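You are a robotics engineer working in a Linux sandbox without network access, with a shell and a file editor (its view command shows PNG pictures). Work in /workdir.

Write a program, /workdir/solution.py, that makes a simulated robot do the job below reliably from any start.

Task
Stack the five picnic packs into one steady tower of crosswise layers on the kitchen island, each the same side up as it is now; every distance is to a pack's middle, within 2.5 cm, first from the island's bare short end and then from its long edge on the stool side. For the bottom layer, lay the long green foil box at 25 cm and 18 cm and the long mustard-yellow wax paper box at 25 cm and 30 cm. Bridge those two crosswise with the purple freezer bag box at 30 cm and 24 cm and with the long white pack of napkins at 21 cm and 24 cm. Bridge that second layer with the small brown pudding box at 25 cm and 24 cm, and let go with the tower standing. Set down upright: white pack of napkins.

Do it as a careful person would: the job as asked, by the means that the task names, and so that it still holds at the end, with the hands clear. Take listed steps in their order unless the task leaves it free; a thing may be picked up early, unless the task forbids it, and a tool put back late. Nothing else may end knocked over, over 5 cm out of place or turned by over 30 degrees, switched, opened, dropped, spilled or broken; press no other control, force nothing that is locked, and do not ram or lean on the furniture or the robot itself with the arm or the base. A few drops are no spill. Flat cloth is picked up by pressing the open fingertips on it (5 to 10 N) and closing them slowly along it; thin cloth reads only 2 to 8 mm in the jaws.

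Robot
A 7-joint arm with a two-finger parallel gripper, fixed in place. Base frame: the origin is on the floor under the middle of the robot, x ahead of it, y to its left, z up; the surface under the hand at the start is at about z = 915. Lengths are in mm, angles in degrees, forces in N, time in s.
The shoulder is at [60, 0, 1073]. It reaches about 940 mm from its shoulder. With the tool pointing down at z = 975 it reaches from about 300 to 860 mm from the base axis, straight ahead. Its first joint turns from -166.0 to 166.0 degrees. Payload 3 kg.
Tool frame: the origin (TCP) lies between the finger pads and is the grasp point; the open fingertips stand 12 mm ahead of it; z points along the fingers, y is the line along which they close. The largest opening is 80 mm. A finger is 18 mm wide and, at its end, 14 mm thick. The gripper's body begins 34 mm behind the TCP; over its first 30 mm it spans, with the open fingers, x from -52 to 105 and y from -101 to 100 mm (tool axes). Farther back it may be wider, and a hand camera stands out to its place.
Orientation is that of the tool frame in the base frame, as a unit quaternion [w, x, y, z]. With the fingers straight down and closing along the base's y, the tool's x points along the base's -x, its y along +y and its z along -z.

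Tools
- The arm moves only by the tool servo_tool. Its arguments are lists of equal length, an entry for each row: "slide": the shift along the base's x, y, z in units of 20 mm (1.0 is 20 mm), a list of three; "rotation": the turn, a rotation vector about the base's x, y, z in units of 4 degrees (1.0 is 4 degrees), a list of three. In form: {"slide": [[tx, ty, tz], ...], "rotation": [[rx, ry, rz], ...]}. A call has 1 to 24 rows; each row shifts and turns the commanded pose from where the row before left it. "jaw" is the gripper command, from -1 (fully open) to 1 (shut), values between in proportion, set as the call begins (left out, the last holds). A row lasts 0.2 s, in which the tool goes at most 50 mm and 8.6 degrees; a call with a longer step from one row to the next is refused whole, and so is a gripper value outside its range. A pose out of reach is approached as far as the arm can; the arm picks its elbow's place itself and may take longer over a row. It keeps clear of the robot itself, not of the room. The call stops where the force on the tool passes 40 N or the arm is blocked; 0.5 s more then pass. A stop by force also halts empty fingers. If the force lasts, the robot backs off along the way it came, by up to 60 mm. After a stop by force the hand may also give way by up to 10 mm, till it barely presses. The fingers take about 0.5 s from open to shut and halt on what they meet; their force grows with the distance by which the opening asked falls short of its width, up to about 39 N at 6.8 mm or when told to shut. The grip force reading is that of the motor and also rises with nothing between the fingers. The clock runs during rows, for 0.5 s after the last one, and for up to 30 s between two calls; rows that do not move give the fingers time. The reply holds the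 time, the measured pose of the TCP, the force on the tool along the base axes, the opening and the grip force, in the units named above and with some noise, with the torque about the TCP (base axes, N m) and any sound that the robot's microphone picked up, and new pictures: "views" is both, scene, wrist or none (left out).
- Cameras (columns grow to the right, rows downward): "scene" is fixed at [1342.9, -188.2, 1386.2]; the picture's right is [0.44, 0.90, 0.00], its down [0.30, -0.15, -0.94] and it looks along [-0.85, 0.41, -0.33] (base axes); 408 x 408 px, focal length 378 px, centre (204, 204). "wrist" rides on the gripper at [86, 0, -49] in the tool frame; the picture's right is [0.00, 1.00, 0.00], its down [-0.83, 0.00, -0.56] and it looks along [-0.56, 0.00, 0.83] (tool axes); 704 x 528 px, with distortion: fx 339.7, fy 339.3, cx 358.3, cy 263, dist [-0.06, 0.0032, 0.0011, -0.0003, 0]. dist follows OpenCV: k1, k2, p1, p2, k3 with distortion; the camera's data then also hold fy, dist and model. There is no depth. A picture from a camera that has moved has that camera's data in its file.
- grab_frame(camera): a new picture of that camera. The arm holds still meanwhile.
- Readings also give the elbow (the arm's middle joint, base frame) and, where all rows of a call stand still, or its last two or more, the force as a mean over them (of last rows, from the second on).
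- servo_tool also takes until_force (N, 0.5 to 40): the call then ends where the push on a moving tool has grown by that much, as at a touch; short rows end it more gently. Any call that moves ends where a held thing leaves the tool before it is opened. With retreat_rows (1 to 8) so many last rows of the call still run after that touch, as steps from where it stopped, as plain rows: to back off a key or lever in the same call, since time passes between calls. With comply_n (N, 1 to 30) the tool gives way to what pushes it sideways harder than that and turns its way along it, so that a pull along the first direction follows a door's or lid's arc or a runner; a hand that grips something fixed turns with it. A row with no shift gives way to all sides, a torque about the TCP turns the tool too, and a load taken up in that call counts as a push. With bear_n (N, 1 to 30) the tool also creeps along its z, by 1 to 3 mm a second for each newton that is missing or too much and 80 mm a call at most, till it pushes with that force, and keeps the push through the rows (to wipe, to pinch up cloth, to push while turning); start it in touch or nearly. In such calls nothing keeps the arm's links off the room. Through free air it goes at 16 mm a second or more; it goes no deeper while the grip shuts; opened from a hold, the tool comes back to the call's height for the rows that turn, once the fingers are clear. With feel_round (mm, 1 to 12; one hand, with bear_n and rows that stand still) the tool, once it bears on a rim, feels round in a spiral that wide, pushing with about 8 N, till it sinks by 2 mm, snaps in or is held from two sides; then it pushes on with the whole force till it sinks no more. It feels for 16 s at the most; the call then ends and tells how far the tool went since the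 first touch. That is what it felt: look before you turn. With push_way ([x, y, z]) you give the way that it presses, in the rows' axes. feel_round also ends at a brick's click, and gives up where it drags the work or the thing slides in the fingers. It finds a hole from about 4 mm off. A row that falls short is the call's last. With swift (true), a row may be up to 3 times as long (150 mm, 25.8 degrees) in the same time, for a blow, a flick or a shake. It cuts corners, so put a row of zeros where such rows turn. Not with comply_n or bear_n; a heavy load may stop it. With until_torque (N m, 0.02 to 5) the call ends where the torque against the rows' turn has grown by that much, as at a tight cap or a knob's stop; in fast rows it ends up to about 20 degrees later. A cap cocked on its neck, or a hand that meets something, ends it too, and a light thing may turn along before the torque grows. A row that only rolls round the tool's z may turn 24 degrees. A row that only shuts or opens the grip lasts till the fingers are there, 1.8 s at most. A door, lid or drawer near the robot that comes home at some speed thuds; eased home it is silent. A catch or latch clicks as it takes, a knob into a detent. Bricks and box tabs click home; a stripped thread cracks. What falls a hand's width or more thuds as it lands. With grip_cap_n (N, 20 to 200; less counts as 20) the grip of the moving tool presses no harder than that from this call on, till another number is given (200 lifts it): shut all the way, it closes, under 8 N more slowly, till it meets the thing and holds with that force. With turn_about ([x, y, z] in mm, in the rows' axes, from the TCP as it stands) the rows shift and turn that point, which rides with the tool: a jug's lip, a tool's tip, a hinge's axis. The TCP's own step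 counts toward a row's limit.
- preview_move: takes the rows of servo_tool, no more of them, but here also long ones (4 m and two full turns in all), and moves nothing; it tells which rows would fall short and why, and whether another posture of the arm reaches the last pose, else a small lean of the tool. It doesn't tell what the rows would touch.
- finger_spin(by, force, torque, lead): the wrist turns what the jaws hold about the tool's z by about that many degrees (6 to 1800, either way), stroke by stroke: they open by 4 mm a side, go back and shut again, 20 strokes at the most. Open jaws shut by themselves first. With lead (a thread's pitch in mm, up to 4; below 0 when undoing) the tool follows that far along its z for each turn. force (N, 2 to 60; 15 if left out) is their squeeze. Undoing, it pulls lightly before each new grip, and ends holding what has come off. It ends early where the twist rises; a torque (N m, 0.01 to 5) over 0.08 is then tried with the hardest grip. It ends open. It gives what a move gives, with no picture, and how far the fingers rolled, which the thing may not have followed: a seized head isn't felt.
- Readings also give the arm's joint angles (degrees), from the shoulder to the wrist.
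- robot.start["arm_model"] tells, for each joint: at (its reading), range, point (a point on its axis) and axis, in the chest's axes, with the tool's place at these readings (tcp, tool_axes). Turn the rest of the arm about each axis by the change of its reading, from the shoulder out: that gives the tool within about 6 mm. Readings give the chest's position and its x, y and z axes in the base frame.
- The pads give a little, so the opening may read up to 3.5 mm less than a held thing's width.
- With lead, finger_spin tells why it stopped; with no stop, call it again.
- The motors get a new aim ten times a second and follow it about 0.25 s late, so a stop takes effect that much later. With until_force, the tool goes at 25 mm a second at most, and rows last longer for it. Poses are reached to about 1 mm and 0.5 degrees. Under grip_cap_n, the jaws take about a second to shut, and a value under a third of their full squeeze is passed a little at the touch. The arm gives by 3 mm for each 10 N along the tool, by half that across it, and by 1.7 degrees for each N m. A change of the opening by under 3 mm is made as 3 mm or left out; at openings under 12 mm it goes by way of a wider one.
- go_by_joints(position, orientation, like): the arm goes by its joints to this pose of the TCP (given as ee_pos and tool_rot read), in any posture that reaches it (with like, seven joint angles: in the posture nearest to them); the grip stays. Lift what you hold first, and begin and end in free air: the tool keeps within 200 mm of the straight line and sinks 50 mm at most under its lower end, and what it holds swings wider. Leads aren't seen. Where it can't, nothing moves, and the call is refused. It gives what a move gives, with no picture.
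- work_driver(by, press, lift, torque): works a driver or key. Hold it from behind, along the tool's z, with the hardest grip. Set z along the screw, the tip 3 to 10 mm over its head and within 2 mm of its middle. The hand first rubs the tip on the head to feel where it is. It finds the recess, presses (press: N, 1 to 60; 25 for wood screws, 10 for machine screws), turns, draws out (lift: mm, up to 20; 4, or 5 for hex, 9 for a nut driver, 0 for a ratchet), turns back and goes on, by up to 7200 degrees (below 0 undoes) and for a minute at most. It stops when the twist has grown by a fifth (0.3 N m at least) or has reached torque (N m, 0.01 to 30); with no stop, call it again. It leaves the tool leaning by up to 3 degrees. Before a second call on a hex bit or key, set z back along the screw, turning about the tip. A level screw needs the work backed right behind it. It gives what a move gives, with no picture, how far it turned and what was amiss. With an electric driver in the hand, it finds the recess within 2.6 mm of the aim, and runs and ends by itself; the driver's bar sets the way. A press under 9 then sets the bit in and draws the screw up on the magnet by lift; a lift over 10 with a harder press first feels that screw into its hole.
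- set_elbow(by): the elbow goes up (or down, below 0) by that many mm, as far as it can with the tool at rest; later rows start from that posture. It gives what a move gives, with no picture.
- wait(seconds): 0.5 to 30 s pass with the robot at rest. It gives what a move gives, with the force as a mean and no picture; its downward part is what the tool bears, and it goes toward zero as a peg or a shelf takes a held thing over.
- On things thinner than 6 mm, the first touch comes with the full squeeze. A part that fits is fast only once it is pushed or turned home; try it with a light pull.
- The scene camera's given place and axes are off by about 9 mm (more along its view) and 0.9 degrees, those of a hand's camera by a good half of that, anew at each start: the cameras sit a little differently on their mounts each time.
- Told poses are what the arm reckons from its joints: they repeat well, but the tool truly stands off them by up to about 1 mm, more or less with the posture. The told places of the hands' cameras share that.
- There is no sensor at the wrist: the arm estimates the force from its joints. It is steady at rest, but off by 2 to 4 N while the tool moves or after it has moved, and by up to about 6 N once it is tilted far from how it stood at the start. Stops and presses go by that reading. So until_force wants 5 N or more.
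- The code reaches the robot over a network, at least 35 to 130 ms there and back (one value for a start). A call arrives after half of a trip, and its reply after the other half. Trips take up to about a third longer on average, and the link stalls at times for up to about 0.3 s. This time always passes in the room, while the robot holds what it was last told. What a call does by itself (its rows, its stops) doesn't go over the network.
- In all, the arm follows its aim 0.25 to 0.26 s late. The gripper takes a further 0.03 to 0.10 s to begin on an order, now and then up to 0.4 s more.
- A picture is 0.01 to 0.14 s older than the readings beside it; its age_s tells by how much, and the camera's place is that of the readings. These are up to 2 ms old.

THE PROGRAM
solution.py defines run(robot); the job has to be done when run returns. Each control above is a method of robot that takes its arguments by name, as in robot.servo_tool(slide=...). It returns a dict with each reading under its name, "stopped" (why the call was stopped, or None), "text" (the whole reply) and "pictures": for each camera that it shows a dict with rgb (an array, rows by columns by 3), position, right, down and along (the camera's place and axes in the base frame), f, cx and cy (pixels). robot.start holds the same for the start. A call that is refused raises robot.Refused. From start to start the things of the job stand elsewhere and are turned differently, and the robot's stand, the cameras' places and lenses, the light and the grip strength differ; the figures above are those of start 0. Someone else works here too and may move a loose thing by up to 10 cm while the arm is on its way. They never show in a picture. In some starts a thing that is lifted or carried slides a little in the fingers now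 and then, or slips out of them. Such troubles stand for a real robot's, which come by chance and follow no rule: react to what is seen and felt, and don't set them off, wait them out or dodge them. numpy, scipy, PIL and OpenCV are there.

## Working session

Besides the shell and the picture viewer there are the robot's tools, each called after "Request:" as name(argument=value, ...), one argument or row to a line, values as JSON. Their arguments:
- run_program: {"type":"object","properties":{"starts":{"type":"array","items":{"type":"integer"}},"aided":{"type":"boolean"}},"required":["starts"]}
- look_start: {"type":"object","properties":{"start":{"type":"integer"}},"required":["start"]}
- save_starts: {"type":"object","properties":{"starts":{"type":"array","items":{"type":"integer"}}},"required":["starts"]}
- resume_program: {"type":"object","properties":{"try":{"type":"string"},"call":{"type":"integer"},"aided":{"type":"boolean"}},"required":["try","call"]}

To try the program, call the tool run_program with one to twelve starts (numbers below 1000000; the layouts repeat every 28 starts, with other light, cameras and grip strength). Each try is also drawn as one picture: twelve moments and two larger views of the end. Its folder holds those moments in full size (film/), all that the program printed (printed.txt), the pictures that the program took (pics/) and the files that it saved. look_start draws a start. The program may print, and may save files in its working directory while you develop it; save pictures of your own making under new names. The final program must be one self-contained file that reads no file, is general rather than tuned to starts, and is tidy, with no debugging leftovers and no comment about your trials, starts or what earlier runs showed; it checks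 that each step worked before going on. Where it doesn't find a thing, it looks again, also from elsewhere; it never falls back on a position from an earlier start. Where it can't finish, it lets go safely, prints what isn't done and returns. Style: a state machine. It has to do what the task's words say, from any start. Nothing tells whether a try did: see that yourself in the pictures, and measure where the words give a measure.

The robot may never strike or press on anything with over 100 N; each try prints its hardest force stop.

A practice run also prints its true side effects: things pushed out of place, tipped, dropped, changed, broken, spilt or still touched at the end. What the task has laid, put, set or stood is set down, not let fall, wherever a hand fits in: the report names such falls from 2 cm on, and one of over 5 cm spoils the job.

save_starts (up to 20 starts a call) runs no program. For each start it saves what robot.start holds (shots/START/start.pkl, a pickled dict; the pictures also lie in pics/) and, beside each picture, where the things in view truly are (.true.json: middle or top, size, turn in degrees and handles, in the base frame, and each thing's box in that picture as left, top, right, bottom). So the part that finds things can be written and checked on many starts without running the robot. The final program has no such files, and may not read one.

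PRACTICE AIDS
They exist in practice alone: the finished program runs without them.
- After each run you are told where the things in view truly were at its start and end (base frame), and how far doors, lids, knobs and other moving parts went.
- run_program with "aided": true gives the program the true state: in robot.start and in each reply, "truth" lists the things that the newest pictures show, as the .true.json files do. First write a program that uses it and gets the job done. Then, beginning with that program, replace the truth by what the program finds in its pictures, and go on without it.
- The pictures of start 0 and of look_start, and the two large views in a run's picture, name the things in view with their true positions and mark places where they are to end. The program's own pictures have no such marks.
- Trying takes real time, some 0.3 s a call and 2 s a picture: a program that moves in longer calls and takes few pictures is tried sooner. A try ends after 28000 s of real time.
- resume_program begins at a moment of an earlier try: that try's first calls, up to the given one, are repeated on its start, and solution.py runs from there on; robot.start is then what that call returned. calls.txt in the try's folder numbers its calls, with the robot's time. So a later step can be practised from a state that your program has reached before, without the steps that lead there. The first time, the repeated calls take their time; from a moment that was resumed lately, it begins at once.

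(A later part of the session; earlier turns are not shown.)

```bash
cd /workdir && ls -la . src dev runs | head -100 && wc -l src/*.py && cat src/a_geometry.py src/b_camera.py
```

```text
.:
total 96
drwxr-xr-x  9 agent agent  4096 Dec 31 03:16 .
drwxr-xr-x 22 root  root   4096 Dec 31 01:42 ..
drwxr-xr-x  2 agent agent  4096 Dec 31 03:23 __pycache__
drwxr-xr-x  2 agent agent  4096 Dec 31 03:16 dev
drwxr-xr-x  2 agent agent  4096 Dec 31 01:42 pics
drwxr-xr-x 35 agent agent  4096 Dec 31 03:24 runs
drwxr-xr-x 42 agent agent  4096 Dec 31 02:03 shots
-rw-r--r--  1 agent agent 60621 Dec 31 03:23 solution.py
drwxr-xr-x  2 agent agent  4096 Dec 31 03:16 src
drwxr-xr-x  3 agent agent  4096 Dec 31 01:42 start0

dev:
total 14288
drwxr-xr-x 2 agent agent    4096 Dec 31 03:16 .
drwxr-xr-x 9 agent agent    4096 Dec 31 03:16 ..
-rw-r--r-- 1 agent agent    7402 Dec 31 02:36 aided1.py
-rwxr-xr-x 1 agent agent     182 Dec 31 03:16 build.sh
-rw-r--r-- 1 agent agent    2543 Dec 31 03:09 cal.pkl
-rw-r--r-- 1 agent agent   57306 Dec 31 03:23 cat.py
-rw-r--r-- 1 agent agent   61580 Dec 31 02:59 col.pkl
-rw-r--r-- 1 agent agent 1163562 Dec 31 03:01 col2.pkl
-rw-r--r-- 1 agent agent    3315 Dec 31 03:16 hook.py
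-rw-r--r-- 1 agent agent    2323 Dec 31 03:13 lib.py
-rw-r--r-- 1 agent agent 2023440 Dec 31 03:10 m.png
-rw-r--r-- 1 agent agent     581 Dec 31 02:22 mont.py
-rw-r--r-- 1 agent agent 5230335 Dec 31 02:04 s0.png
-rw-r--r-- 1 agent agent     711 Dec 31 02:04 sheet.py
-rw-r--r-- 1 agent agent     122 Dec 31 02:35 short.sh
-rw-r--r-- 1 agent agent     555 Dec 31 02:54 t_cal.py
-rw-r--r-- 1 agent agent    1078 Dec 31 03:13 t_close.py
-rw-r--r-- 1 agent agent    1907 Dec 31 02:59 t_col.py
-rw-r--r-- 1 agent agent    2592 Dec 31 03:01 t_col2.py
-rw-r--r-- 1 agent agent     570 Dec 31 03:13 t_dir.py
-rw-r--r-- 1 agent agent    1364 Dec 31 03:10 t_hand.py
-rw-r--r-- 1 agent agent     474 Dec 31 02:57 t_isl.py
-rw-r--r-- 1 agent agent    1169 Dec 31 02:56 t_isl0.py
-rw-r--r-- 1 agent agent     912 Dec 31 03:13 t_pack.py
-rw-r--r-- 1 agent agent    1016 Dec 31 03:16 t_plan.py
-rw-r--r-- 1 agent agent     597 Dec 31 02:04 tab.py
-rw-r--r-- 1 agent agent     991 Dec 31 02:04 tab2.py
-rw-r--r-- 1 agent agent 2145197 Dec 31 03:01 w0.png
-rw-r--r-- 1 agent agent 3837957 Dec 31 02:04 w1.png

runs:
total 140
drwxr-xr-x 35 agent agent 4096 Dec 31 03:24 .
drwxr-xr-x  9 agent agent 4096 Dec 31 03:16 ..
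drwxr-xr-x  3 agent agent 4096 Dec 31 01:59 002_start1
drwxr-xr-x  4 agent agent 4096 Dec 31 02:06 004_start0
drwxr-xr-x  4 agent agent 4096 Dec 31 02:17 005_start0
drwxr-xr-x  4 agent agent 4096 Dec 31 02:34 006_start1
drwxr-xr-x  4 agent agent 4096 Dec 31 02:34 006_start10
drwxr-xr-x  4 agent agent 4096 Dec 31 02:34 006_start15
drwxr-xr-x  4 agent agent 4096 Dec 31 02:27 006_start18
drwxr-xr-x  4 agent agent 4096 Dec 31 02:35 006_start20
drwxr-xr-x  4 agent agent 4096 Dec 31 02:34 006_start6
drwxr-xr-x  4 agent agent 4096 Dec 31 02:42 007_start43
drwxr-xr-x  4 agent agent 4096 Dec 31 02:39 007_start48
drwxr-xr-x  4 agent agent 4096 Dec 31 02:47 008_start2
drwxr-xr-x  4 agent agent 4096 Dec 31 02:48 008_start20
drwxr-xr-x  4 agent agent 4096 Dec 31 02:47 008_start3
drwxr-xr-x  4 agent agent 4096 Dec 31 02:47 008_start43
drwxr-xr-x  4 agent agent 4096 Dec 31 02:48 008_start5
drwxr-xr-x  4 agent agent 4096 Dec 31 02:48 008_start7
drwxr-xr-x  4 agent agent 4096 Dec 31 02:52 009_start58
drwxr-xr-x  4 agent agent 4096 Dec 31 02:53 009_start59
drwxr-xr-x  4 agent agent 4096 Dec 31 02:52 009_start60
drwxr-xr-x  4 agent agent 4096 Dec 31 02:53 009_start61
drwxr-xr-x  4 agent agent 4096 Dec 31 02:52 009_start63
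drwxr-xr-x  4 agent agent 4096 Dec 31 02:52 009_start64
drwxr-xr-x  4 agent agent 4096 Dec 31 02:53 009_start65
drwxr-xr-x  4 agent agent 4096 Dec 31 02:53 009_start67
drwxr-xr-x  4 agent agent 4096 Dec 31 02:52 009_start68
drwxr-xr-x  4 agent agent 4096 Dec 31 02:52 009_start69
drwxr-xr-x  4 agent agent 4096 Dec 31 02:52 009_start70
drwxr-xr-x  4 agent agent 4096 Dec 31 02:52 009_start72
drwxr-xr-x  4 agent agent 4096 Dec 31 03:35 010_start0
drwxr-xr-x  4 agent agent 4096 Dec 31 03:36 010_start15
drwxr-xr-x  4 agent agent 4096 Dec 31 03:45 010_start18
drwxr-xr-x  4 agent agent 4096 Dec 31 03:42 010_start20

src:
total 80
drwxr-xr-x 2 agent agent  4096 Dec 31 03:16 .
drwxr-xr-x 9 agent agent  4096 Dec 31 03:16 ..
-rw-r--r-- 1 agent agent  9221 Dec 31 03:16 a_geometry.py
-rw-r--r-- 1 agent agent  6954 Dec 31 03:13 b_camera.py
-rw-r--r-- 1 agent agent  3735 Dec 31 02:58 c_island.py
-rw-r--r-- 1 agent agent  9372 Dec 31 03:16 d_packs.py
-rw-r--r-- 1 agent agent  3713 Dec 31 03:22 e_scene.py
-rw-r--r-- 1 agent agent 10192 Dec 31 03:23 f_plan.py
-rw-r--r-- 1 agent agent  4733 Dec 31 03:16 g_arm.py
-rw-r--r-- 1 agent agent  9386 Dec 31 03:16 h_job.py
  250 src/a_geometry.py
  145 src/b_camera.py
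   73 src/c_island.py
  194 src/d_packs.py
   75 src/e_scene.py
  185 src/f_plan.py
   92 src/g_arm.py
  224 src/h_job.py
 1238 total
"""Stack the five picnic packs into a tower of crosswise layers on the kitchen island.

The hand camera is calibrated on the grain of the counter, which also shows where the
island ends. Each pack is found by its colour and measured by fitting its outline. A state
machine then takes one pack at a time: look, grip, carry, set down by touch, look again.
Lengths are in mm, angles in degrees, forces in N; places are in the base frame.
"""
import itertools
from collections import Counter
from dataclasses import dataclass

import cv2
import numpy as np
from scipy.optimize import least_squares
from scipy.spatial import ConvexHull
from scipy.spatial.transform import Rotation, Slerp

UP = np.array([0.0, 0.0, 1.0])
SHOULDER = np.array([60.0, 0.0, 1073.0])
COUNTER_HEIGHT = 915.0
CAMERA_IN_TOOL = np.array([86.0, 0.0, -49.0])
FULL_OPENING = 80.0
JAW_PLAY = 1.4           # the squeeze grows once the opening asked is this much under the width


# Colours run between two tints: log(red/green), log(blue/green) and log brightness,
# each taken against the counter's usual colour.
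USUAL_STONE = (0.24, -0.24, 4.9)
GREEN = ((-0.35, -0.04, -0.2), (-0.30, -0.07, -1.3))
MUSTARD = ((0.00, -0.33, 0.1), (0.15, -0.75, -0.9))
PURPLE = ((0.00, 0.50, 0.0), (0.28, 0.85, -1.3))
WHITE = ((-0.22, 0.19, 0.55), (-0.11, 0.10, -0.4))
BROWN = ((0.04, 0.17, -0.35), (0.50, -0.08, -1.4))
LIT_STONE = ((-0.08, 0.07, 0.3), (0.07, -0.06, -0.2))
SHADED_STONE = ((0.04, -0.02, -0.2), (0.14, -0.14, -1.2))
BLACK = ((-0.22, 0.24, -0.8), (-0.22, 0.24, -2.2))
COLOURS = (GREEN, MUSTARD, PURPLE, WHITE, BROWN, LIT_STONE, SHADED_STONE, BLACK)


@dataclass(frozen=True)
class Pack:
    name: str
    size: tuple          # length, width, height as it stands
    goal: tuple          # from the short end, from the stool side
    layer: int
    squeeze: float       # a grip force that holds it without denting it
    colour: tuple


FOIL = Pack("foil box", (310, 50, 50), (250, 180), 0, 16, GREEN)
WAX = Pack("wax paper box", (310, 45, 45), (250, 300), 0, 16, MUSTARD)
FREEZER = Pack("freezer bag box", (210, 55, 75), (300, 240), 1, 16, PURPLE)
NAPKINS = Pack("pack of napkins", (250, 36, 75), (210, 240), 1, 12, WHITE)
PUDDING = Pack("pudding box", (85, 30, 72), (250, 240), 2, 11, BROWN)
PACKS = (FOIL, WAX, FREEZER, NAPKINS, PUDDING)


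# ---------------------------------------------------------------- geometry
# Vectors, axes, poses and boxes may carry leading dimensions, to treat many at once.

def turn(axis, angle):
    return Rotation.from_rotvec(np.multiply.outer(angle, axis), degrees=True).as_matrix()


def way(angle):
    """The level unit vector at this angle from the base's x."""
    angle = np.radians(angle)
    return np.stack([np.cos(angle), np.sin(angle), np.zeros_like(angle)], -1)


def bearing(vector):
    return np.degrees(np.arctan2(vector[..., 1], vector[..., 0]))


def azimuth(point):
    return bearing(point - SHOULDER)


def wrap(angle, period=360.0):
    return (angle + period / 2) % period - period / 2


def apply(axes, vector):
    return (axes @ vector[..., None])[..., 0]


def inverse(axes):
    return np.swapaxes(axes, -1, -2)


def tool_axes(heading, tilt=0.0):
    """Fingers down, camera looking toward the heading; tilt swings the fingers that way."""
    return turn(UP, heading) @ turn((0, 1, 0), 180.0 - tilt)


@dataclass
class Pose:
    position: np.ndarray
    axes: np.ndarray

    def __getitem__(self, index):
        return Pose(self.position[index], self.axes[index])

    def shifted(self, shift):
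        return Pose(self.position + shift, self.axes)

    def backed(self, distance):
        return self.shifted(-distance * self.axes[..., 2])

    @property
    def twist(self):
        """How far the hand is turned from facing away from the shoulder."""
        return wrap(bearing(self.axes[..., 1]) - 90 - azimuth(self.position) - 30) + 30

    @property
    def in_reach(self):
        fingers = self.axes[..., 2]
        wrist = self.position - 207 * fingers - SHOULDER
        along = (wrist * fingers).sum(-1)
        aside = np.linalg.norm(wrist - along[..., None] * fingers, axis=-1)
        radius = np.linalg.norm((self.position - SHOULDER)[..., :2], axis=-1)
        return (np.hypot(along, aside - 88) < 710) & (radius > 270) & (abs(self.twist - 30) < 125)


CORNER_SIGNS = np.array(list(itertools.product((-1.0, 1.0), repeat=3)))


class Box:
    """A cuboid; the columns of axes lie along its three sizes."""

    def __init__(self, size, centre, axes=np.eye(3)):
        self.size = np.array(size, float)
        self.half = self.size / 2
        self.centre = np.array(centre, float)
        self.axes = axes

    @property
    def corners(self):
        return self.centre[..., None, :] + (CORNER_SIGNS * self.half) @ inverse(self.axes)

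    @property
    def top(self):
        return self.centre[..., 2] + np.abs(self.axes[..., 2, :]) @ self.half

    @property
    def bottom(self):
        return 2 * self.centre[..., 2] - self.top

    @property
    def vertical(self):
        """Which of its axes is nearest to the vertical."""
        return int(np.argmax(np.abs(self.axes[2])))

    @property
    def level_axes(self):
        """Its two other axes, the longer first."""
        return sorted((i for i in range(3) if i != self.vertical), key=lambda i: -self.size[i])

    @property
    def yaw(self):
        return float(bearing(self.axes[:, self.level_axes[0]]))

    @property
    def upright(self):
        return self.axes[2, 2] > 0.75

    @property
    def column(self):
        """All the room above and below it."""
        axes = turn(UP, self.yaw)
        return Box(np.abs(axes.T @ self.axes) @ self.size + 2000 * UP, self.centre, axes)

    def moved(self, shift=0.0, rotation=np.eye(3)):
        return Box(self.size, self.centre + shift, rotation @ self.axes)

    def grown(self, margin):
        return Box(self.size + 2 * margin, self.centre, self.axes)

    def carried(self, pose):
        """This box, given in the frame of the pose."""
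        return Box(self.size, pose.position + apply(pose.axes, self.centre), pose.axes @ self.axes)

    def holder(self, grasp):
        """Where the tool is when it has this pose in the box's frame."""
        return Pose(self.centre + apply(self.axes, grasp.position), self.axes @ grasp.axes)

    def gap(self, other):
        """The clear distance to another box, at least; below zero where they overlap."""
        apart, overlap = other.centre - self.centre, np.abs(inverse(self.axes) @ other.axes)
        mine = np.abs(apply(inverse(self.axes), apart)) - self.half - overlap @ other.half
        theirs = np.abs(apply(inverse(other.axes), apart)) - other.half - self.half @ overlap
        return np.maximum(mine.max(-1), theirs.max(-1))

    def hides(self, eye, points):
        """For each point, whether this box stands between it and the eye."""
        start = (eye - self.centre) @ self.axes
        run = (points - eye) @ self.axes + 1e-9
        low, high = (-self.half - start) / run, (self.half - start) / run
        enter, leave = np.minimum(low, high).max(-1), np.maximum(low, high).min(-1)
        return (enter < leave) & (leave > 0) & (enter < 1)


def block(x, y, z):
    spans = np.sort([x, y, z], axis=1)
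    return Box(spans[:, 1] - spans[:, 0], spans.mean(1))


def finger_parts(opening):
    """The fingers as boxes in the tool frame."""
    inner = opening / 2
    return [block((-breadth, breadth), (side * inner, side * (inner + thickness)), (-44, tip))
            for side in (1, -1) for breadth, thickness, tip in ((9, 14, 12), (11, 21, -4), (11, 28, -16))]


# Palm, camera, plug and wrist in the tool frame, each drawn out toward the arm.
HAND_PARTS = [block((-26, 26), (-102, 102), (-200, -34)),
              block((-34, 34), (-102, 102), (-200, -52)),
              block((0, 107), (-20, 20), (-200, -39)),
              block((-54, 0), (-24, 24), (-200, -38)),
              block((-70, 70), (-102, 102), (-200, -95))]


@dataclass
class Island:
    """The counter: its corner at the short end and the stool side, and the way it runs."""
    corner: np.ndarray
    heading: float

    @property
    def height(self):
        return self.corner[2]

    def point(self, from_end, from_side, height=0.0):
        return (self.corner + from_end * way(self.heading)
                + from_side * way(self.heading - 90) + height * UP)

    def measure(self, points):
        """Distances from the short end and from the stool side."""
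        return (points - self.corner) @ np.column_stack([way(self.heading), way(self.heading - 90)])

    def goal(self, pack):
        """The pack in the tower, whose upper layers slope down from the foil to the wax paper."""
        axes = turn(UP, self.heading + 90 * (pack.layer % 2))
        height = pack.size[2] / 2
        if pack.layer:
            high, low = (base.goal[1] + base.size[1] / 2 for base in (FOIL, WAX))
            slope = (FOIL.size[2] - WAX.size[2]) / (low - high)
            height += FOIL.size[2] - slope * (pack.goal[1] - high) + (pack.layer - 1) * FREEZER.size[2]
            axes = turn(way(self.heading), np.degrees(slope)) @ axes
        return Box(pack.size, self.point(*pack.goal, height), axes)

# ---------------------------------------------------------------- pictures

class View:
    """A picture with the place of its camera; mount corrects the place that is told."""

    def __init__(self, picture):
        self.rgb = np.asarray(picture["rgb"])
        self.told_position = np.array(picture["position"], float)
        told = np.column_stack([picture["right"], picture["down"], picture["along"]])
        self.told_axes = Rotation.from_matrix(told).as_matrix()
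        self.focal = np.array([picture["f"], picture.get("fy", picture["f"])])
        self.middle = np.array([picture["cx"], picture["cy"]])
        self.distortion = np.array(picture.get("dist", np.zeros(5)), float)
        self.clear = np.ones(self.rgb.shape[:2], np.float32)
        self.position, self.axes = self.told_position, self.told_axes
        self.evidence = {}

    def mounted(self, mount):
        return (self.told_position + self.told_axes @ mount[3:6],
                self.told_axes @ turn(mount[:3], 1.0))

    def correct(self, mount):
        self.position, self.axes = self.mounted(mount)

    def project(self, points):
        """Pixels of points; those behind the camera or far to its side fall off the picture."""
        local = (points - self.position) @ self.axes
        depth = np.maximum(local[..., 2], 1e-3)
        x, y = local[..., 0] / depth, local[..., 1] / depth
        shrink = np.minimum(1.0, 2.2 / np.maximum(np.hypot(x, y), 1e-9))
        x, y = x * shrink, y * shrink
        k1, k2, p1, p2, k3 = self.distortion
        r2 = x * x + y * y
        radial = 1 + r2 * (k1 + r2 * (k2 + r2 * k3))
        bent = np.stack([x * radial + 2 * p1 * x * y + p2 * (r2 + 2 * x * x),
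                         y * radial + 2 * p2 * x * y + p1 * (r2 + 2 * y * y)], -1)
        return bent * self.focal + self.middle

    def sees(self, points, boxes=()):
        """Whether points lie in the picture, behind neither the fingers nor one of the boxes."""
        seen = sample(self.clear, self.project(points)) > 0.99
        for box in boxes:
            seen &= ~box.grown(2).hides(self.position, points)
        return seen

    def outline(self, box):
        return cv2.convexHull(np.round(self.project(box.corners)).astype(np.int32))

    def blank_fingers(self, tool, opening):
        for part in finger_parts(opening):
            cv2.fillConvexPoly(self.clear, self.outline(part.grown(4).carried(tool)), 0)
        self.clear[-18:] = 0
        self.clear[:3] = self.clear[:, :3] = self.clear[:, -3:] = 0


def sample(image, pixels):
    """Values of an image at pixels (an array of any shape, then column and row)."""
    flat = np.asarray(pixels, np.float32).reshape(-1, 2)
    rows = np.resize(flat, (len(flat) // 1024 + 1, 1024, 2))
    values = cv2.remap(image, rows, None, cv2.INTER_LINEAR, borderMode=cv2.BORDER_CONSTANT)
    values = values.reshape(-1, *image.shape[2:])[:len(flat)]
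    return values.reshape(*np.shape(pixels)[:-1], *image.shape[2:])


def level_grid(centre, reach, step):
    """A square of level points round centre; columns run along x, rows along y."""
    ticks = np.arange(-reach, reach + step / 2, step)
    x, y = np.meshgrid(ticks, ticks)
    return np.stack([x, y, np.zeros_like(x)], -1) + centre


def blur(image, sigma):
    return cv2.GaussianBlur(image, (0, 0), sigma)


# ---------------------------------------------------------------- the counter

def grain_map(view, grid):
    """The fine pattern that the view shows on a level grid, and where it shows it."""
    pixels = view.project(grid)
    grey = np.log(view.rgb.astype(np.float32).mean(2) + 10)
    steep = (view.position[2] - grid[..., 2]) > 0.5 * np.linalg.norm(grid - view.position, axis=-1)
    seen = ((sample(view.clear, pixels) > 0.99) & steep).astype(np.float32)
    flat = sample(grey, pixels) * seen
    fine = blur(flat, 0.8) / (blur(seen, 0.8) + 1e-6) - blur(flat, 4) / (blur(seen, 4) + 1e-6)
    return np.tanh(fine / 0.06) * seen, seen > 0


def peak_offset(three):
    curve = three[0] - 2 * three[1] + three[2]
    return 0.5 * (three[0] - three[2]) / curve if curve < 0 else 0.0


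def match_grain(views, centre):
    """Spots of the counter as pairs of views see them: (view, other view, place, other place)."""
    step, patch, search = 2.0, 16, 11
    grid = level_grid(centre, 600, step)
    maps = [grain_map(view, grid) for view in views]
    wide = patch + search
    spots = range(wide, len(grid) - wide, 22)
    matches = []
    for (i, (one, one_seen)), (j, (two, two_seen)) in itertools.combinations(enumerate(maps), 2):
        for row, col in itertools.product(spots, spots):
            small = np.s_[row - patch:row + patch + 1, col - patch:col + patch + 1]
            large = np.s_[row - wide:row + wide + 1, col - wide:col + wide + 1]
            if not (one_seen[small].all() and two_seen[large].all()):
                continue
            likeness = cv2.matchTemplate(two[large], one[small], cv2.TM_CCOEFF_NORMED)
            _, best, _, (x, y) = cv2.minMaxLoc(likeness)
            if best > 0.6 and 0 < min(x, y) and max(x, y) < 2 * search:
                shift = (x - search + peak_offset(likeness[y, x - 1:x + 2]),
                         y - search + peak_offset(likeness[y - 1:y + 2, x]), 0.0)
                matches.append((i, j, grid[row, col], grid[row, col] + step * np.array(shift)))
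    return matches


def calibrate(views, centre):
    """The camera's mount error and the counter's height, from the grain in several views."""
    matches = match_grain(views, centre)
    if len(matches) < 40:
        return None
    first, second, here, there = (np.array(column) for column in zip(*matches))
    origins = np.array([view.position for view in views])
    frames = np.array([view.axes for view in views])
    rays = [np.einsum("nij,ni->nj", frames[k], p - origins[k]) for k, p in ((first, here), (second, there))]
    doubt = np.array([0.5, 0.5, 0.5, 4.0, 4.0, 8.0, 5.0])

    def misfit(unknowns):
        origin, frame = (np.array(column) for column in zip(*(v.mounted(unknowns) for v in views)))
        height = COUNTER_HEIGHT + unknowns[6:].sum()
        hits = []
        for k, ray in zip((first, second), rays):
            run = np.einsum("nij,nj->ni", frame[k], ray)
            hits.append(origin[k, :2] + run[:, :2] * ((height - origin[k, 2]) / run[:, 2])[:, None])
        return np.concatenate([(hits[0] - hits[1]).ravel(), unknowns / doubt[:len(unknowns)]])

    def solve(unknowns, loss):
        return least_squares(misfit, unknowns, loss=loss, f_scale=0.7, x_scale=doubt[:len(unknowns)]).x

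    unknowns = solve(solve(np.zeros(7), "soft_l1"), "cauchy")
    if abs(unknowns[6]) < 8:  # closer to the told height than the pictures can tell
        unknowns = solve(unknowns[:6], "cauchy")
    agreeing = np.hypot(*misfit(unknowns)[:-len(unknowns)].reshape(-1, 2).T) < 1.5
    return (unknowns[:6], COUNTER_HEIGHT + unknowns[6:].sum()) if agreeing.sum() >= 40 else None
```

```bash
cd /workdir && cat src/c_island.py src/d_packs.py
```

```text
def grain_agreement(views, grid):
    """How well the views agree on the grid: above zero on the counter, below zero off it."""
    maps = [grain_map(view, grid) for view in views]
    total = np.zeros(grid.shape[:2], np.float32)
    count = total.copy()
    for (one, one_seen), (two, two_seen) in itertools.combinations(maps, 2):
        both = (one_seen & two_seen).astype(np.float32)
        power = blur(one * one * both, 3) * blur(two * two * both, 3)
        total += both * (blur(one * two * both, 3) / np.sqrt(power + 1e-4) - 0.45)
        count += both
    return total / np.maximum(count, 1)


def rough_island(views, centre):
    """The quarter of the plane, with the robot before its short end, that holds the counter."""
    grid = level_grid(centre, 750, 2.0)
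    score = grain_agreement(views, grid)
    points, score = grid[::2, ::2].reshape(-1, 3), blur(score, 1)[::2, ::2].ravel()
    points, score = points[score != 0], score[score != 0]
    step, cells = 4.0, 300
    best, found = 0.0, None
    for heading in bearing(centre) + np.arange(-60.0, 100.0):
        frame = Island(centre[2] * UP - 500 * way(heading - 90), heading)
        index = np.floor(frame.measure(points) / step).astype(int)
        inside = ((index >= 0) & (index < cells)).all(1)
        table = np.bincount(index[inside] @ (cells, 1), score[inside], cells * cells)
        beyond = table.reshape(cells, cells)[::-1, ::-1].cumsum(0).cumsum(1)[::-1, ::-1]
        cell = np.unravel_index(np.argmax(beyond), beyond.shape)
        if beyond[cell] > best:
            best, found = beyond[cell], Island(frame.point(*step * np.array(cell)), heading)
    return found


def edge_strength(views, start, along, outward):
    """How strong a border the views show beside a line: rows along it, columns 1 mm across."""
    distances = np.arange(60.0, 700.0, 2.0)
    points = start + distances[:, None, None] * along + np.arange(-60.0, 61.0)[:, None] * outward
    total = np.zeros(points.shape[:2], np.float32)
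    for view in views:
        pixels = view.project(points)
        colour = sample(np.log(view.rgb.astype(np.float32) + 10), pixels)
        change = np.gradient(cv2.GaussianBlur(colour, (0, 0), sigmaX=1.0, sigmaY=4.0), axis=1)
        seen = cv2.erode(sample(view.clear, pixels), np.ones((17, 7), np.uint8)) > 0.99
        total += np.tanh(np.linalg.norm(change, axis=2) / 0.08) * seen
    return distances, total


def find_island(views, centre):
    """The island with both of its edges placed on the borders that the views show."""
    rough = rough_island(views, centre)
    if rough is None:
        return None
    inward, across = way(rough.heading), way(rough.heading - 90)
    edges = (edge_strength(views, rough.corner, across, -inward),
             edge_strength(views, rough.corner, inward, -across))
    shifts = np.arange(-30.0, 30.1, 0.5)
    fits = []
    for twist in np.arange(-4.0, 4.01, 0.1):
        profiles = []
        for sign, (distances, strength) in zip((-1, 1), edges):
            columns = 60 + shifts[:, None] + sign * np.radians(twist) * (distances - 300)
            rows = np.broadcast_to(np.arange(len(distances)), columns.shape)
            profiles.append(sample(strength, np.stack([columns, rows], -1)).mean(1))
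        contrast = min(profile.max() / (np.median(profile) + 1e-3) for profile in profiles)
        fits.append((sum(profile.max() for profile in profiles), twist, contrast,
                     *(shifts[np.argmax(profile)] for profile in profiles)))
    _, twist, contrast, end_shift, side_shift = max(fits)
    if contrast < 1.5:
        return None
    swing = 300 * np.radians(twist)
    return Island(rough.point(-end_shift - swing, -side_shift + swing), rough.heading + twist)


# ---------------------------------------------------------------- the packs

def tint(rgb):
    level = np.log(np.asarray(rgb, np.float32) + 6)
    return np.stack([level[..., 0] - level[..., 1], level[..., 2] - level[..., 1], level.mean(-1)], -1)


def stone_tint(views, island):
    spots = np.array([island.point(u, v) for u in range(20, 600, 15) for v in range(20, 600, 15)])
    seen = np.vstack([sample(view.rgb, view.project(spots))[view.sees(spots)] for view in views])
    return np.median(tint(seen), axis=0)


class Palette:
    """Tells for each pixel whether it speaks for a pack (1), against it (-1) or neither."""

    def __init__(self, stone):
        levels = np.arange(2, 256, 4)
        tints = tint(np.stack(np.meshgrid(levels, levels, levels, indexing="ij"), -1)) - stone
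        spread = np.array([0.05, 0.05, 0.25])
        nearness = {}
        for colour in COLOURS:
            start, run = (tints - colour[0]) / spread, np.subtract(colour[1], colour[0]) / spread
            off = start - np.clip(start @ run / (run @ run), 0, 1)[..., None] * run
            nearness[colour] = (1 + (off * off).sum(-1) / 4) ** -4
        total = sum(nearness.values()) + 0.002
        self.tables = {}
        for pack in PACKS:
            label = 0 if pack.colour is WHITE else nearness[WHITE]
            self.tables[pack] = ((2 * nearness[pack.colour] + label) / total - 1).astype(np.float32)

    def evidence(self, view, pack):
        if pack not in view.evidence:
            coarse = blur(view.rgb, 0.7) >> 2
            view.evidence[pack] = self.tables[pack][coarse[..., 0], coarse[..., 1], coarse[..., 2]]
        return view.evidence[pack]


def work_direction(views):
    """The azimuth at which purple and mustard show close together, or None."""
    palette = Palette(USUAL_STONE)
    grid = level_grid(np.array([0.0, 0.0, COUNTER_HEIGHT + 45]), 1000, 5.0)
    radius = np.linalg.norm(grid[..., :2], axis=-1)
    near = (radius > 300) & (radius < 1000)
    spots = []
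    for pack in (FREEZER, WAX):
        shown = sum(np.maximum(sample(palette.evidence(view, pack), view.project(grid)), 0)
                    * view.sees(grid) for view in views)
        _, strength, _, (col, row) = cv2.minMaxLoc(blur(shown * near, 6))
        if strength > 0.15:
            spots.append(grid[row, col])
            near &= np.linalg.norm(grid - spots[-1], axis=-1) < 450
    return float(azimuth(np.mean(spots, axis=0))) if spots else None


def edge_pieces(box, eye):
    """Pieces of the edges that face the eye: points on them, ways out, whether on the outline."""
    local_eye = (eye - box.centre) @ box.axes
    points, axes, outline = [], [], []
    for along, signs in itertools.product(range(3), itertools.product((-1, 1), repeat=2)):
        across = [i for i in range(3) if i != along]
        facing = signs * local_eye[across] > box.half[across]
        if facing.any():
            count = int(round((box.size[along] - 8) / 12))
            local = np.zeros((count, 4, 3))
            local[..., across] = signs * box.half[across]
            local[..., along] = np.linspace(-1, 1, 4 * count).reshape(count, 4) * (box.half[along] - 4)
            points.append(box.centre + local @ box.axes.T)
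            axes += [along] * count
            outline += [not facing.all()] * count
    if not points:
        return np.zeros((0, 4, 3)), np.zeros((0, 3)), np.zeros(0, int), np.zeros(0, bool)
    points = np.vstack(points)
    outward = np.cross(box.axes.T[axes], points[:, 0] - eye)
    outward *= np.sign(np.sum(outward * (points[:, 0] - box.centre), 1, keepdims=True) + 1e-9)
    outward /= np.linalg.norm(outward, axis=1, keepdims=True)
    return points, outward, np.array(axes), np.array(outline)


def rise(profiles, width):
    """Along axis 1: the mean of so many values after each boundary less that before it."""
    pad = [(0, 0), (width, width)] + [(0, 0)] * (profiles.ndim - 2)
    sums = np.cumsum(np.pad(profiles, pad, mode="edge"), axis=1)
    return (sums[:, 2 * width:] - 2 * sums[:, width:-width] + sums[:, :-2 * width]) / width


class EdgeScores:
    """How much the pictures look like the box's edges at each distance beside them."""
    REACH = 20

    def __init__(self, box, pack, views, palette, others, step):
        self.step = step
        offsets = step * (np.arange(-self.REACH, self.REACH + 1) - 0.5)
        pieces = []
        for view in views:
            points, outward, axes, outline = edge_pieces(box, view.position)
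            probes = points[:, None] + offsets[:, None, None] * outward[:, None, None]
            pixels = view.project(probes)
            seen = view.sees(probes, others).all(2)
            usable = np.roll(seen, 1, 1) & seen & np.roll(seen, -1, 1) & np.roll(seen, -2, 1)
            change = rise(tint(sample(view.rgb, pixels)).mean(2) * (2, 2, 1), 2)
            contrast = np.linalg.norm(change, axis=2)
            sharp = contrast / (contrast + 0.2) - 0.3
            border = -0.5 * rise(sample(palette.evidence(view, pack), pixels).mean(2) * seen, 4)
            scores = np.where(outline[:, None], sharp + border, 0.3 * sharp) * usable
            middle = points.mean(1) - box.centre
            pieces.append((scores, np.hstack([outward, np.radians(np.cross(middle, outward))]),
                           axes, outline & usable[:, self.REACH]))
        self.scores, self.levers, self.axes, self.outline = (np.concatenate(part) for part in zip(*pieces))

    def total(self, motions):
        """The sum of the scores for each motion of the box (a shift, then a rotation vector)."""
        if not len(self.scores):
            return np.zeros(len(motions))
        columns = motions @ self.levers.T / self.step + self.REACH
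        rows = np.broadcast_to(np.arange(len(self.scores)), columns.shape)
        return sample(self.scores.astype(np.float32), np.stack([columns, rows], -1)).sum(1)


def best_motion(edges, freedom):
    """The mix of the rows of freedom that fits best, from ever closer clouds of guesses."""
    random = np.random.default_rng(0)
    guesses = random.normal(size=(2500, len(freedom)))
    for _ in range(5):
        merit = edges.total(guesses @ freedom) - 0.15 * (guesses * guesses).sum(1)
        best = guesses[np.argsort(-merit)[:25]]
        cloud = np.cov(best.T) + 1e-4 * np.eye(len(freedom))
        guesses = np.vstack([best, random.multivariate_normal(best[0], cloud, 500)])
    return best[0] @ freedom


def sliding(box):
    """The ways that a resting box can move, each as far as it is likely to have."""
    swing = min(5.0, 700.0 / box.size[box.level_axes[0]])
    return np.diag([12.0, 12.0, 0, 0, 0, swing])[[0, 1, 5]]


@dataclass
class Sighting:
    """A fitted box and how well its outline shows: near 1 clearly, near 0 not, None if hidden."""
    box: Box
    sides: float
    ends: float

    @property
    def refuted(self):
        return any(shown is not None and shown < least for shown, least in ((self.sides, 0.5), (self.ends, 0.2)))

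    @property
    def clear(self):
        return None not in (self.sides, self.ends) and not self.refuted


def measure(box, pack, views, palette, others, freedom=None):
    """Fit the box to the pictures, starting where it is."""
    freedom = sliding(box) if freedom is None else freedom
    for step, scale in ((2.5, 1.0), (1.5, 0.4), (0.8, 0.15)):
        motion = best_motion(EdgeScores(box, pack, views, palette, others, step), scale * freedom)
        box = box.moved(motion[:3], turn(motion[3:], 1.0))
    edges = EdgeScores(box, pack, views, palette, others, 1.2)
    near = edges.scores[:, edges.REACH - 1:edges.REACH + 2].max(1)
    lengthwise = edges.axes == box.level_axes[0]
    groups = near[edges.outline & lengthwise], near[edges.outline & ~lengthwise]
    return Sighting(box, *(float(group.mean()) if len(group) > 1 else None for group in groups))


def guesses(pack, resting, views, palette, others, island):
    """A few places where a box that rests like this one shows the pack's colour on its top."""
    step = 4.0
    grid = level_grid(island.point(350, 350, resting.top - island.height), 600, step)
    seen = [view.sees(grid, others) for view in views]
    votes = sum(sample(palette.evidence(view, pack), view.project(grid)) * s for view, s in zip(views, seen))
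    level = ((votes - 0.5) / (sum(seen) + 0.5)).astype(np.float32)
    places = island.measure(grid)
    level[(places < -120).any(-1)] = -1
    inner = tuple(int(resting.size[i] / step) | 1 for i in resting.level_axes)
    outer = tuple(n + 6 for n in inner)
    middle = (len(grid) - 1) / 2
    peaks = []
    for yaw in range(0, 180, 5):
        spin = cv2.getRotationMatrix2D((middle, middle), yaw, 1.0)
        turned = cv2.warpAffine(level, spin, level.shape, borderValue=-1)
        merit = cv2.blur(turned, inner) - 0.4 * cv2.blur(turned, outer)
        _, value, _, pixel = cv2.minMaxLoc(merit)
        x, y = cv2.invertAffineTransform(spin) @ (*pixel, 1)
        peaks.append((value, yaw, grid[0, 0, 0] + step * x, grid[0, 0, 1] + step * y))
    found = []
    for _, yaw, x, y in sorted(peaks, reverse=True):
        box = Box(resting.size, (x, y, resting.centre[2]), turn(UP, yaw - resting.yaw) @ resting.axes)
        if all(np.linalg.norm(box.centre - b.centre) > 30 or abs(wrap(yaw - b.yaw, 180)) > 20 for b in found):
            found.append(box)
    return found[:3]
```

```bash
cd /workdir && cat src/e_scene.py src/f_plan.py
```

```text
# ---------------------------------------------------------------- what is known

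class Scene:
    """The island and where each pack was last seen on it."""

    def __init__(self, island, palette):
        self.island, self.palette = island, palette
        self.boxes = {}
        self.unsure = set(PACKS)
        self.ground = [island.point(30, 30)] + [c for pack in PACKS for c in island.goal(pack).corners]

    def others(self, pack):
        return [box for other, box in self.boxes.items() if other is not pack and other not in self.unsure]

    def record(self, pack, box):
        self.boxes[pack] = box
        self.unsure.discard(pack)
        self.ground += [*box.corners, self.island.point(30, self.island.measure(box.corners)[:, 1].max())]

    def outside(self, points):
        """How far points lie outside the ground among the packs, which is free of clutter."""
        borders = ConvexHull(np.array(self.ground)[:, :2]).equations
        return (points[..., :2] @ borders[:, :2].T + borders[:, 2]).max(-1)

    def fit(self, pack, box, views):
        return measure(box, pack, views, self.palette, self.others(pack))

    def refresh(self, views):
        """Measure again each pack that the views show from above; doubt those that are gone."""
        for pack in [pack for pack in self.boxes if pack not in self.unsure]:
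            box = self.boxes[pack]
            steep = [view for view in views
                     if view.position[2] - box.top > 0.7 * np.linalg.norm(view.position - box.centre)]
            sighting = self.fit(pack, box, steep) if steep else None
            if sighting and sighting.refuted:
                self.unsure.add(pack)
            elif sighting and sighting.clear:
                self.record(pack, sighting.box)

    def find(self, pack, views, fallen):
        """Look for the pack everywhere in the views; if it has fallen, on any of its sides."""
        others = self.others(pack)
        starts = [self.boxes[pack]] if pack in self.boxes else []
        sides = [np.eye(3)]
        if fallen and pack.size[1] != pack.size[2]:
            sides += [turn((1, 0, 0), 90), turn((0, 1, 0), 90)]
        floors = [self.island.height] + [self.island.goal(upper).centre[2] - upper.size[2] / 2
                                         for upper in (FREEZER, PUDDING) if fallen]
        for axes, floor in itertools.product(sides, floors):
            resting = Box(pack.size, np.zeros(3), axes)
            resting = resting.moved((floor - resting.bottom) * UP)
            starts += guesses(pack, resting, views, self.palette, others, self.island)
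        sightings = [self.fit(pack, box, views) for box in starts]
        sightings = [s for s in sightings if s.clear and self.can_rest(s.box, others)]
        if sightings:
            self.record(pack, max(sightings, key=lambda s: s.sides + s.ends).box)

    def can_rest(self, box, others):
        gaps = [box.gap(other) for other in others]
        return min(gaps, default=0) > -8 and min(gaps + [box.bottom - self.island.height]) < 8

    def upon(self, pack):
        """The packs that lie on this one."""
        box = self.boxes[pack]
        return [other for other, above in self.boxes.items()
                if above.centre[2] > box.top and above.gap(box.column) < 0]

    def in_place(self, pack, slack):
        """Whether it stands upright within slack of its place, and half as much again lengthwise."""
        box, goal = self.boxes[pack], self.island.goal(pack)
        off = np.abs((box.centre - goal.centre) @ goal.axes)
        return (box.upright and off[0] < 1.5 * slack and off[1] < slack and off[2] < 12
                and abs(wrap(box.yaw - goal.yaw, 180)) < 0.7 * slack)


# ---------------------------------------------------------------- planning

GRIP_DEPTH = 24.0        # of the grasp point under the pack's top
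HOVER = 72.0             # from the grasp point back to where the hand takes its last look
SKIM = 10.0              # under a carried pack, over the counter
HEADROOM = 36.0          # under a carried pack, over another: enough should it slide in the fingers
HAND_ROOM = 90.0         # a pack farther off than this is not in the hand's way
BALANCED = 24.0          # held farther from its middle, a pack tips and can only be slid along


@dataclass
class Move:
    pack: Pack
    start: Box
    end: Box
    grasp: Pose          # the tool in the pack's frame
    width: float
    opening: float
    cost: float
    route: Pose = None   # the tool from above the start to above the end


def top_grasps(box, across, balanced):
    """Tool poses in the box's frame that close along this axis, and what speaks against each."""
    down = -np.sign(box.axes[2, box.vertical]) * np.eye(3)[box.vertical]
    reach = box.half[3 - box.vertical - across] - 15
    reach = min(reach, BALANCED) if balanced else reach
    offsets = 8.0 * np.arange(-(reach // 8), reach // 8 + 1)
    side, offset, tilt, lacking = np.array(list(itertools.product(
        (1, -1), offsets, (0, 5, -5, 10, -10, 15, -15), (0, 5, 10) if balanced else (0, 5, 10, 16, 21, 25)))).T
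    closing = side[:, None] * np.eye(3)[across]
    along = np.cross(closing, down)
    axes = np.stack([along, closing, np.broadcast_to(down, along.shape)], -1) @ turn((0, 1, 0), -tilt)
    positions = offset[:, None] * along + (GRIP_DEPTH - lacking - box.half[box.vertical])[:, None] * down
    return Pose(positions, axes), np.abs(offset) / 20 + np.abs(tilt) / 8 + lacking / 4


def awkwardness(box, grasps, opening, others, floor):
    """For each grasp of the box, how cramped the hand is; infinite where it cannot get there."""
    tool = box.holder(grasps)
    body = [part.carried(tool) for part in HAND_PARTS]
    parts = body + [part.carried(tool) for part in finger_parts(opening)]
    room = np.min([part.gap(other) for part in parts for other in others]
                  + [part.gap(box) + 2 for part in body] + [part.bottom - floor + 2 for part in parts], axis=0)
    possible = (room > 4) & tool.in_reach & tool.backed(HOVER).in_reach
    return np.where(possible, np.maximum(10 - room, 0) / 2 + np.abs(tool.twist - 20) / 120, np.inf)


def grips(pack, start, end, others, floor, balanced):
    """Ways to hold the pack with room for the hand at both places: the best on either half of it."""
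    targets = end, end.moved(0, turn(end.axes[:, end.vertical], 180))
    moves = {}
    for across, spare in itertools.product(start.level_axes, (24, 16, 10)):
        width = start.size[across]
        if width + spare > FULL_OPENING + 6:
            continue
        opening = min(width + spare, FULL_OPENING)
        grasps, costs = top_grasps(start, across, balanced)
        costs = costs + (24 + width - opening) / 8 + awkwardness(start, grasps, opening, others, floor)
        grasps, costs = grasps[np.isfinite(costs)], costs[np.isfinite(costs)]
        for target in targets if len(costs) else ():
            spin = np.abs(target.holder(grasps).twist - start.holder(grasps).twist)
            totals = costs + awkwardness(target, grasps, opening, others, floor) + spin / 120
            for index in np.flatnonzero(np.isfinite(totals)):
                kind = target, not balanced and grasps.position[index, 3 - across - start.vertical] > 0
                if kind not in moves or totals[index] < moves[kind].cost:
                    moves[kind] = Move(pack, start, target, grasps[index], width, opening, totals[index])
    return list(moves.values())


def level_routes(move, scene):
    """The pack on many ways to its end, each with one bend, turning early, late or throughout."""
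    start, end = move.start, move.end
    bends = np.array([scene.island.point(u, v) for u in range(60, 700, 70) for v in range(100, 650, 70)])
    bends = np.vstack([(start.centre + end.centre) / 2, bends[scene.outside(bends) < -30]])
    share = np.linspace(0, 1, 61)
    first, second = (bends - start.centre) * (1, 1, 0), (end.centre - bends) * (1, 1, 0)
    lengths = np.linalg.norm([first, second], axis=-1)[..., None] + 1e-6
    gone = share * lengths.sum(0)
    centres = (start.centre + first[:, None] * np.clip(gone / lengths[0], 0, 1)[..., None]
               + second[:, None] * np.clip((gone - lengths[0]) / lengths[1], 0, 1)[..., None])
    before, after = start.holder(move.grasp), end.holder(move.grasp)
    spin = after.twist - before.twist + wrap(azimuth(after.position) - azimuth(before.position))
    lean = Rotation.from_matrix((turn(UP, spin) @ start.axes).T @ end.axes).as_rotvec(degrees=True)
    turned = [np.interp(share, span, (0, 1)) for span in ((0, 1), (0.05, 0.5), (0.5, 0.95), (0.3, 0.7))]
    axes = np.array([turn(UP, spin * part) @ start.axes @ turn(lean, part) for part in turned])
    boxes = Box(start.size, np.repeat(centres, len(axes), 0), np.tile(axes, (len(bends), 1, 1, 1)))
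    return boxes.moved((scene.island.height - boxes.bottom)[..., None] * UP)


def add_route(move, scene, balanced):
    """Give the move its lowest and shortest clear way; False if there is none."""
    boxes = level_routes(move, scene)
    tool = boxes.holder(move.grasp)
    fingers = block((-11, 11), (-move.width / 2 - 28, move.width / 2 + 28), (-44, 12))
    hand = [part.carried(tool) for part in HAND_PARTS + [fingers]]
    lift = np.full(boxes.centre.shape[:2], SKIM)
    lift[:, 0] += move.start.bottom - scene.island.height
    lift[:, -1] += move.end.bottom - scene.island.height
    for other in scene.others(move.pack):
        column = other.column
        for part, headroom in [(boxes, HEADROOM)] + [(part, SKIM) for part in hand]:
            gaps = part.gap(column)
            ends = gaps[0, [0, -1]]
            margin = min([12.0, *(0.8 * ends[ends > 3])])
            lift = np.maximum(lift, (gaps < margin) * (other.top + headroom - part.bottom))
    steps = np.linalg.norm(np.diff(boxes.corners, axis=1, prepend=boxes.corners[:, :1]), axis=-1).max(-1)
    gone = np.cumsum(steps, axis=1)
    lift = (lift[:, None] - 1.2 * np.maximum(np.abs(gone[..., None] - gone[:, None]) - 15, 0)).max(-1)
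    tool = tool.shifted(lift[..., None] * UP)
    astray = np.maximum(scene.outside(boxes.corners).max(-1) - 10, 0)
    costs = (steps * (10 + lift + astray ** 2)).sum(1) / 2500
    costs[~tool.in_reach.all(1) | (lift.max(1) > (np.inf if balanced else 2 * SKIM))] = np.inf
    move.route = tool[np.argmin(costs)]
    return bool(np.isfinite(costs.min()))


def plan_carry(scene, pack, end):
    """A move that takes the pack there, held at its middle if it can be, else slid; or None."""
    start, floor = scene.boxes[pack], scene.island.height
    on_counter = max(start.bottom, end.bottom) < floor + SKIM
    options = [(move, balanced) for balanced in ((True, False) if on_counter else (True,))
               for move in grips(pack, start, end, scene.others(pack), floor, balanced)]
    for move, balanced in sorted(options, key=lambda option: option[0].cost):
        if add_route(move, scene, balanced):
            return move
    return None


def spare_places(scene, pack):
    """Free places for the pack on the counter beside the tower, the handiest first."""
    box, island = scene.boxes[pack], scene.island
    level = Rotation.align_vectors(UP, box.axes[:, box.vertical] * np.sign(box.axes[2, box.vertical]))[0]
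    taken = [other.column for other in scene.others(pack) + [island.goal(other) for other in PACKS]]
    places = []
    for u, v, spin in itertools.product(range(90, 620, 30), range(90, 620, 30), (0, 90)):
        place = Box(box.size, island.point(u, v, box.half[box.vertical]),
                    turn(UP, spin) @ level.as_matrix() @ box.axes)
        distance = np.linalg.norm(place.centre - box.centre)
        if distance > 40 and min(place.gap(column) for column in taken) > 30:
            places.append((distance + spin + 0.5 * np.linalg.norm(place.centre - SHOULDER), len(places), place))
    return [place for _, _, place in sorted(places) if scene.outside(place.corners).max() < 10]


def plan_aside(scene, pack, suits=lambda place: True):
    """A move that takes the pack to a spare place that suits, or None."""
    start = scene.boxes[pack]
    if not grips(pack, start, start, scene.others(pack), scene.island.height, False):
        return None
    moves = (plan_carry(scene, pack, place) for place in filter(suits, spare_places(scene, pack)))
    return next(filter(None, itertools.islice(moves, 25)), None)


def plan_room(scene, pack, loose):
    """A move that takes a loose neighbour, or one of its neighbours, away from the pack; or None."""
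    box = scene.boxes[pack]
    near = sorted((other for other in loose if other is not pack and box.gap(scene.boxes[other]) < HAND_ROOM),
                  key=lambda other: box.gap(scene.boxes[other]))
    moves = itertools.chain(
        (plan_aside(scene, other, lambda place: box.gap(place) > HAND_ROOM + 10) for other in near),
        (plan_room(scene, other, [rest for rest in loose if rest is not pack]) for other in near))
    return next(filter(None, moves), None)


def plan_step(scene, pack, stacked):
    """The next move toward having the pack in the tower, or None."""
    goal = scene.island.goal(pack)
    loose = [other for other in PACKS if other not in stacked]
    in_the_way = scene.upon(pack) + [
        other for other, box in scene.boxes.items() if other is not pack and box.gap(goal.column) < 8
        and (other in loose or other.layer > pack.layer)]
    if in_the_way:
        mover = in_the_way[0]
        while scene.upon(mover):
            mover = scene.upon(mover)[0]
        return plan_aside(scene, mover) or plan_room(scene, mover, loose)
    if not scene.boxes[pack].upright:
        return None

    def handy(place):
        return grips(pack, place, goal, scene.others(pack), scene.island.height, pack.layer > 0)

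    return plan_carry(scene, pack, goal) or plan_aside(scene, pack, handy) or plan_room(scene, pack, loose)
```

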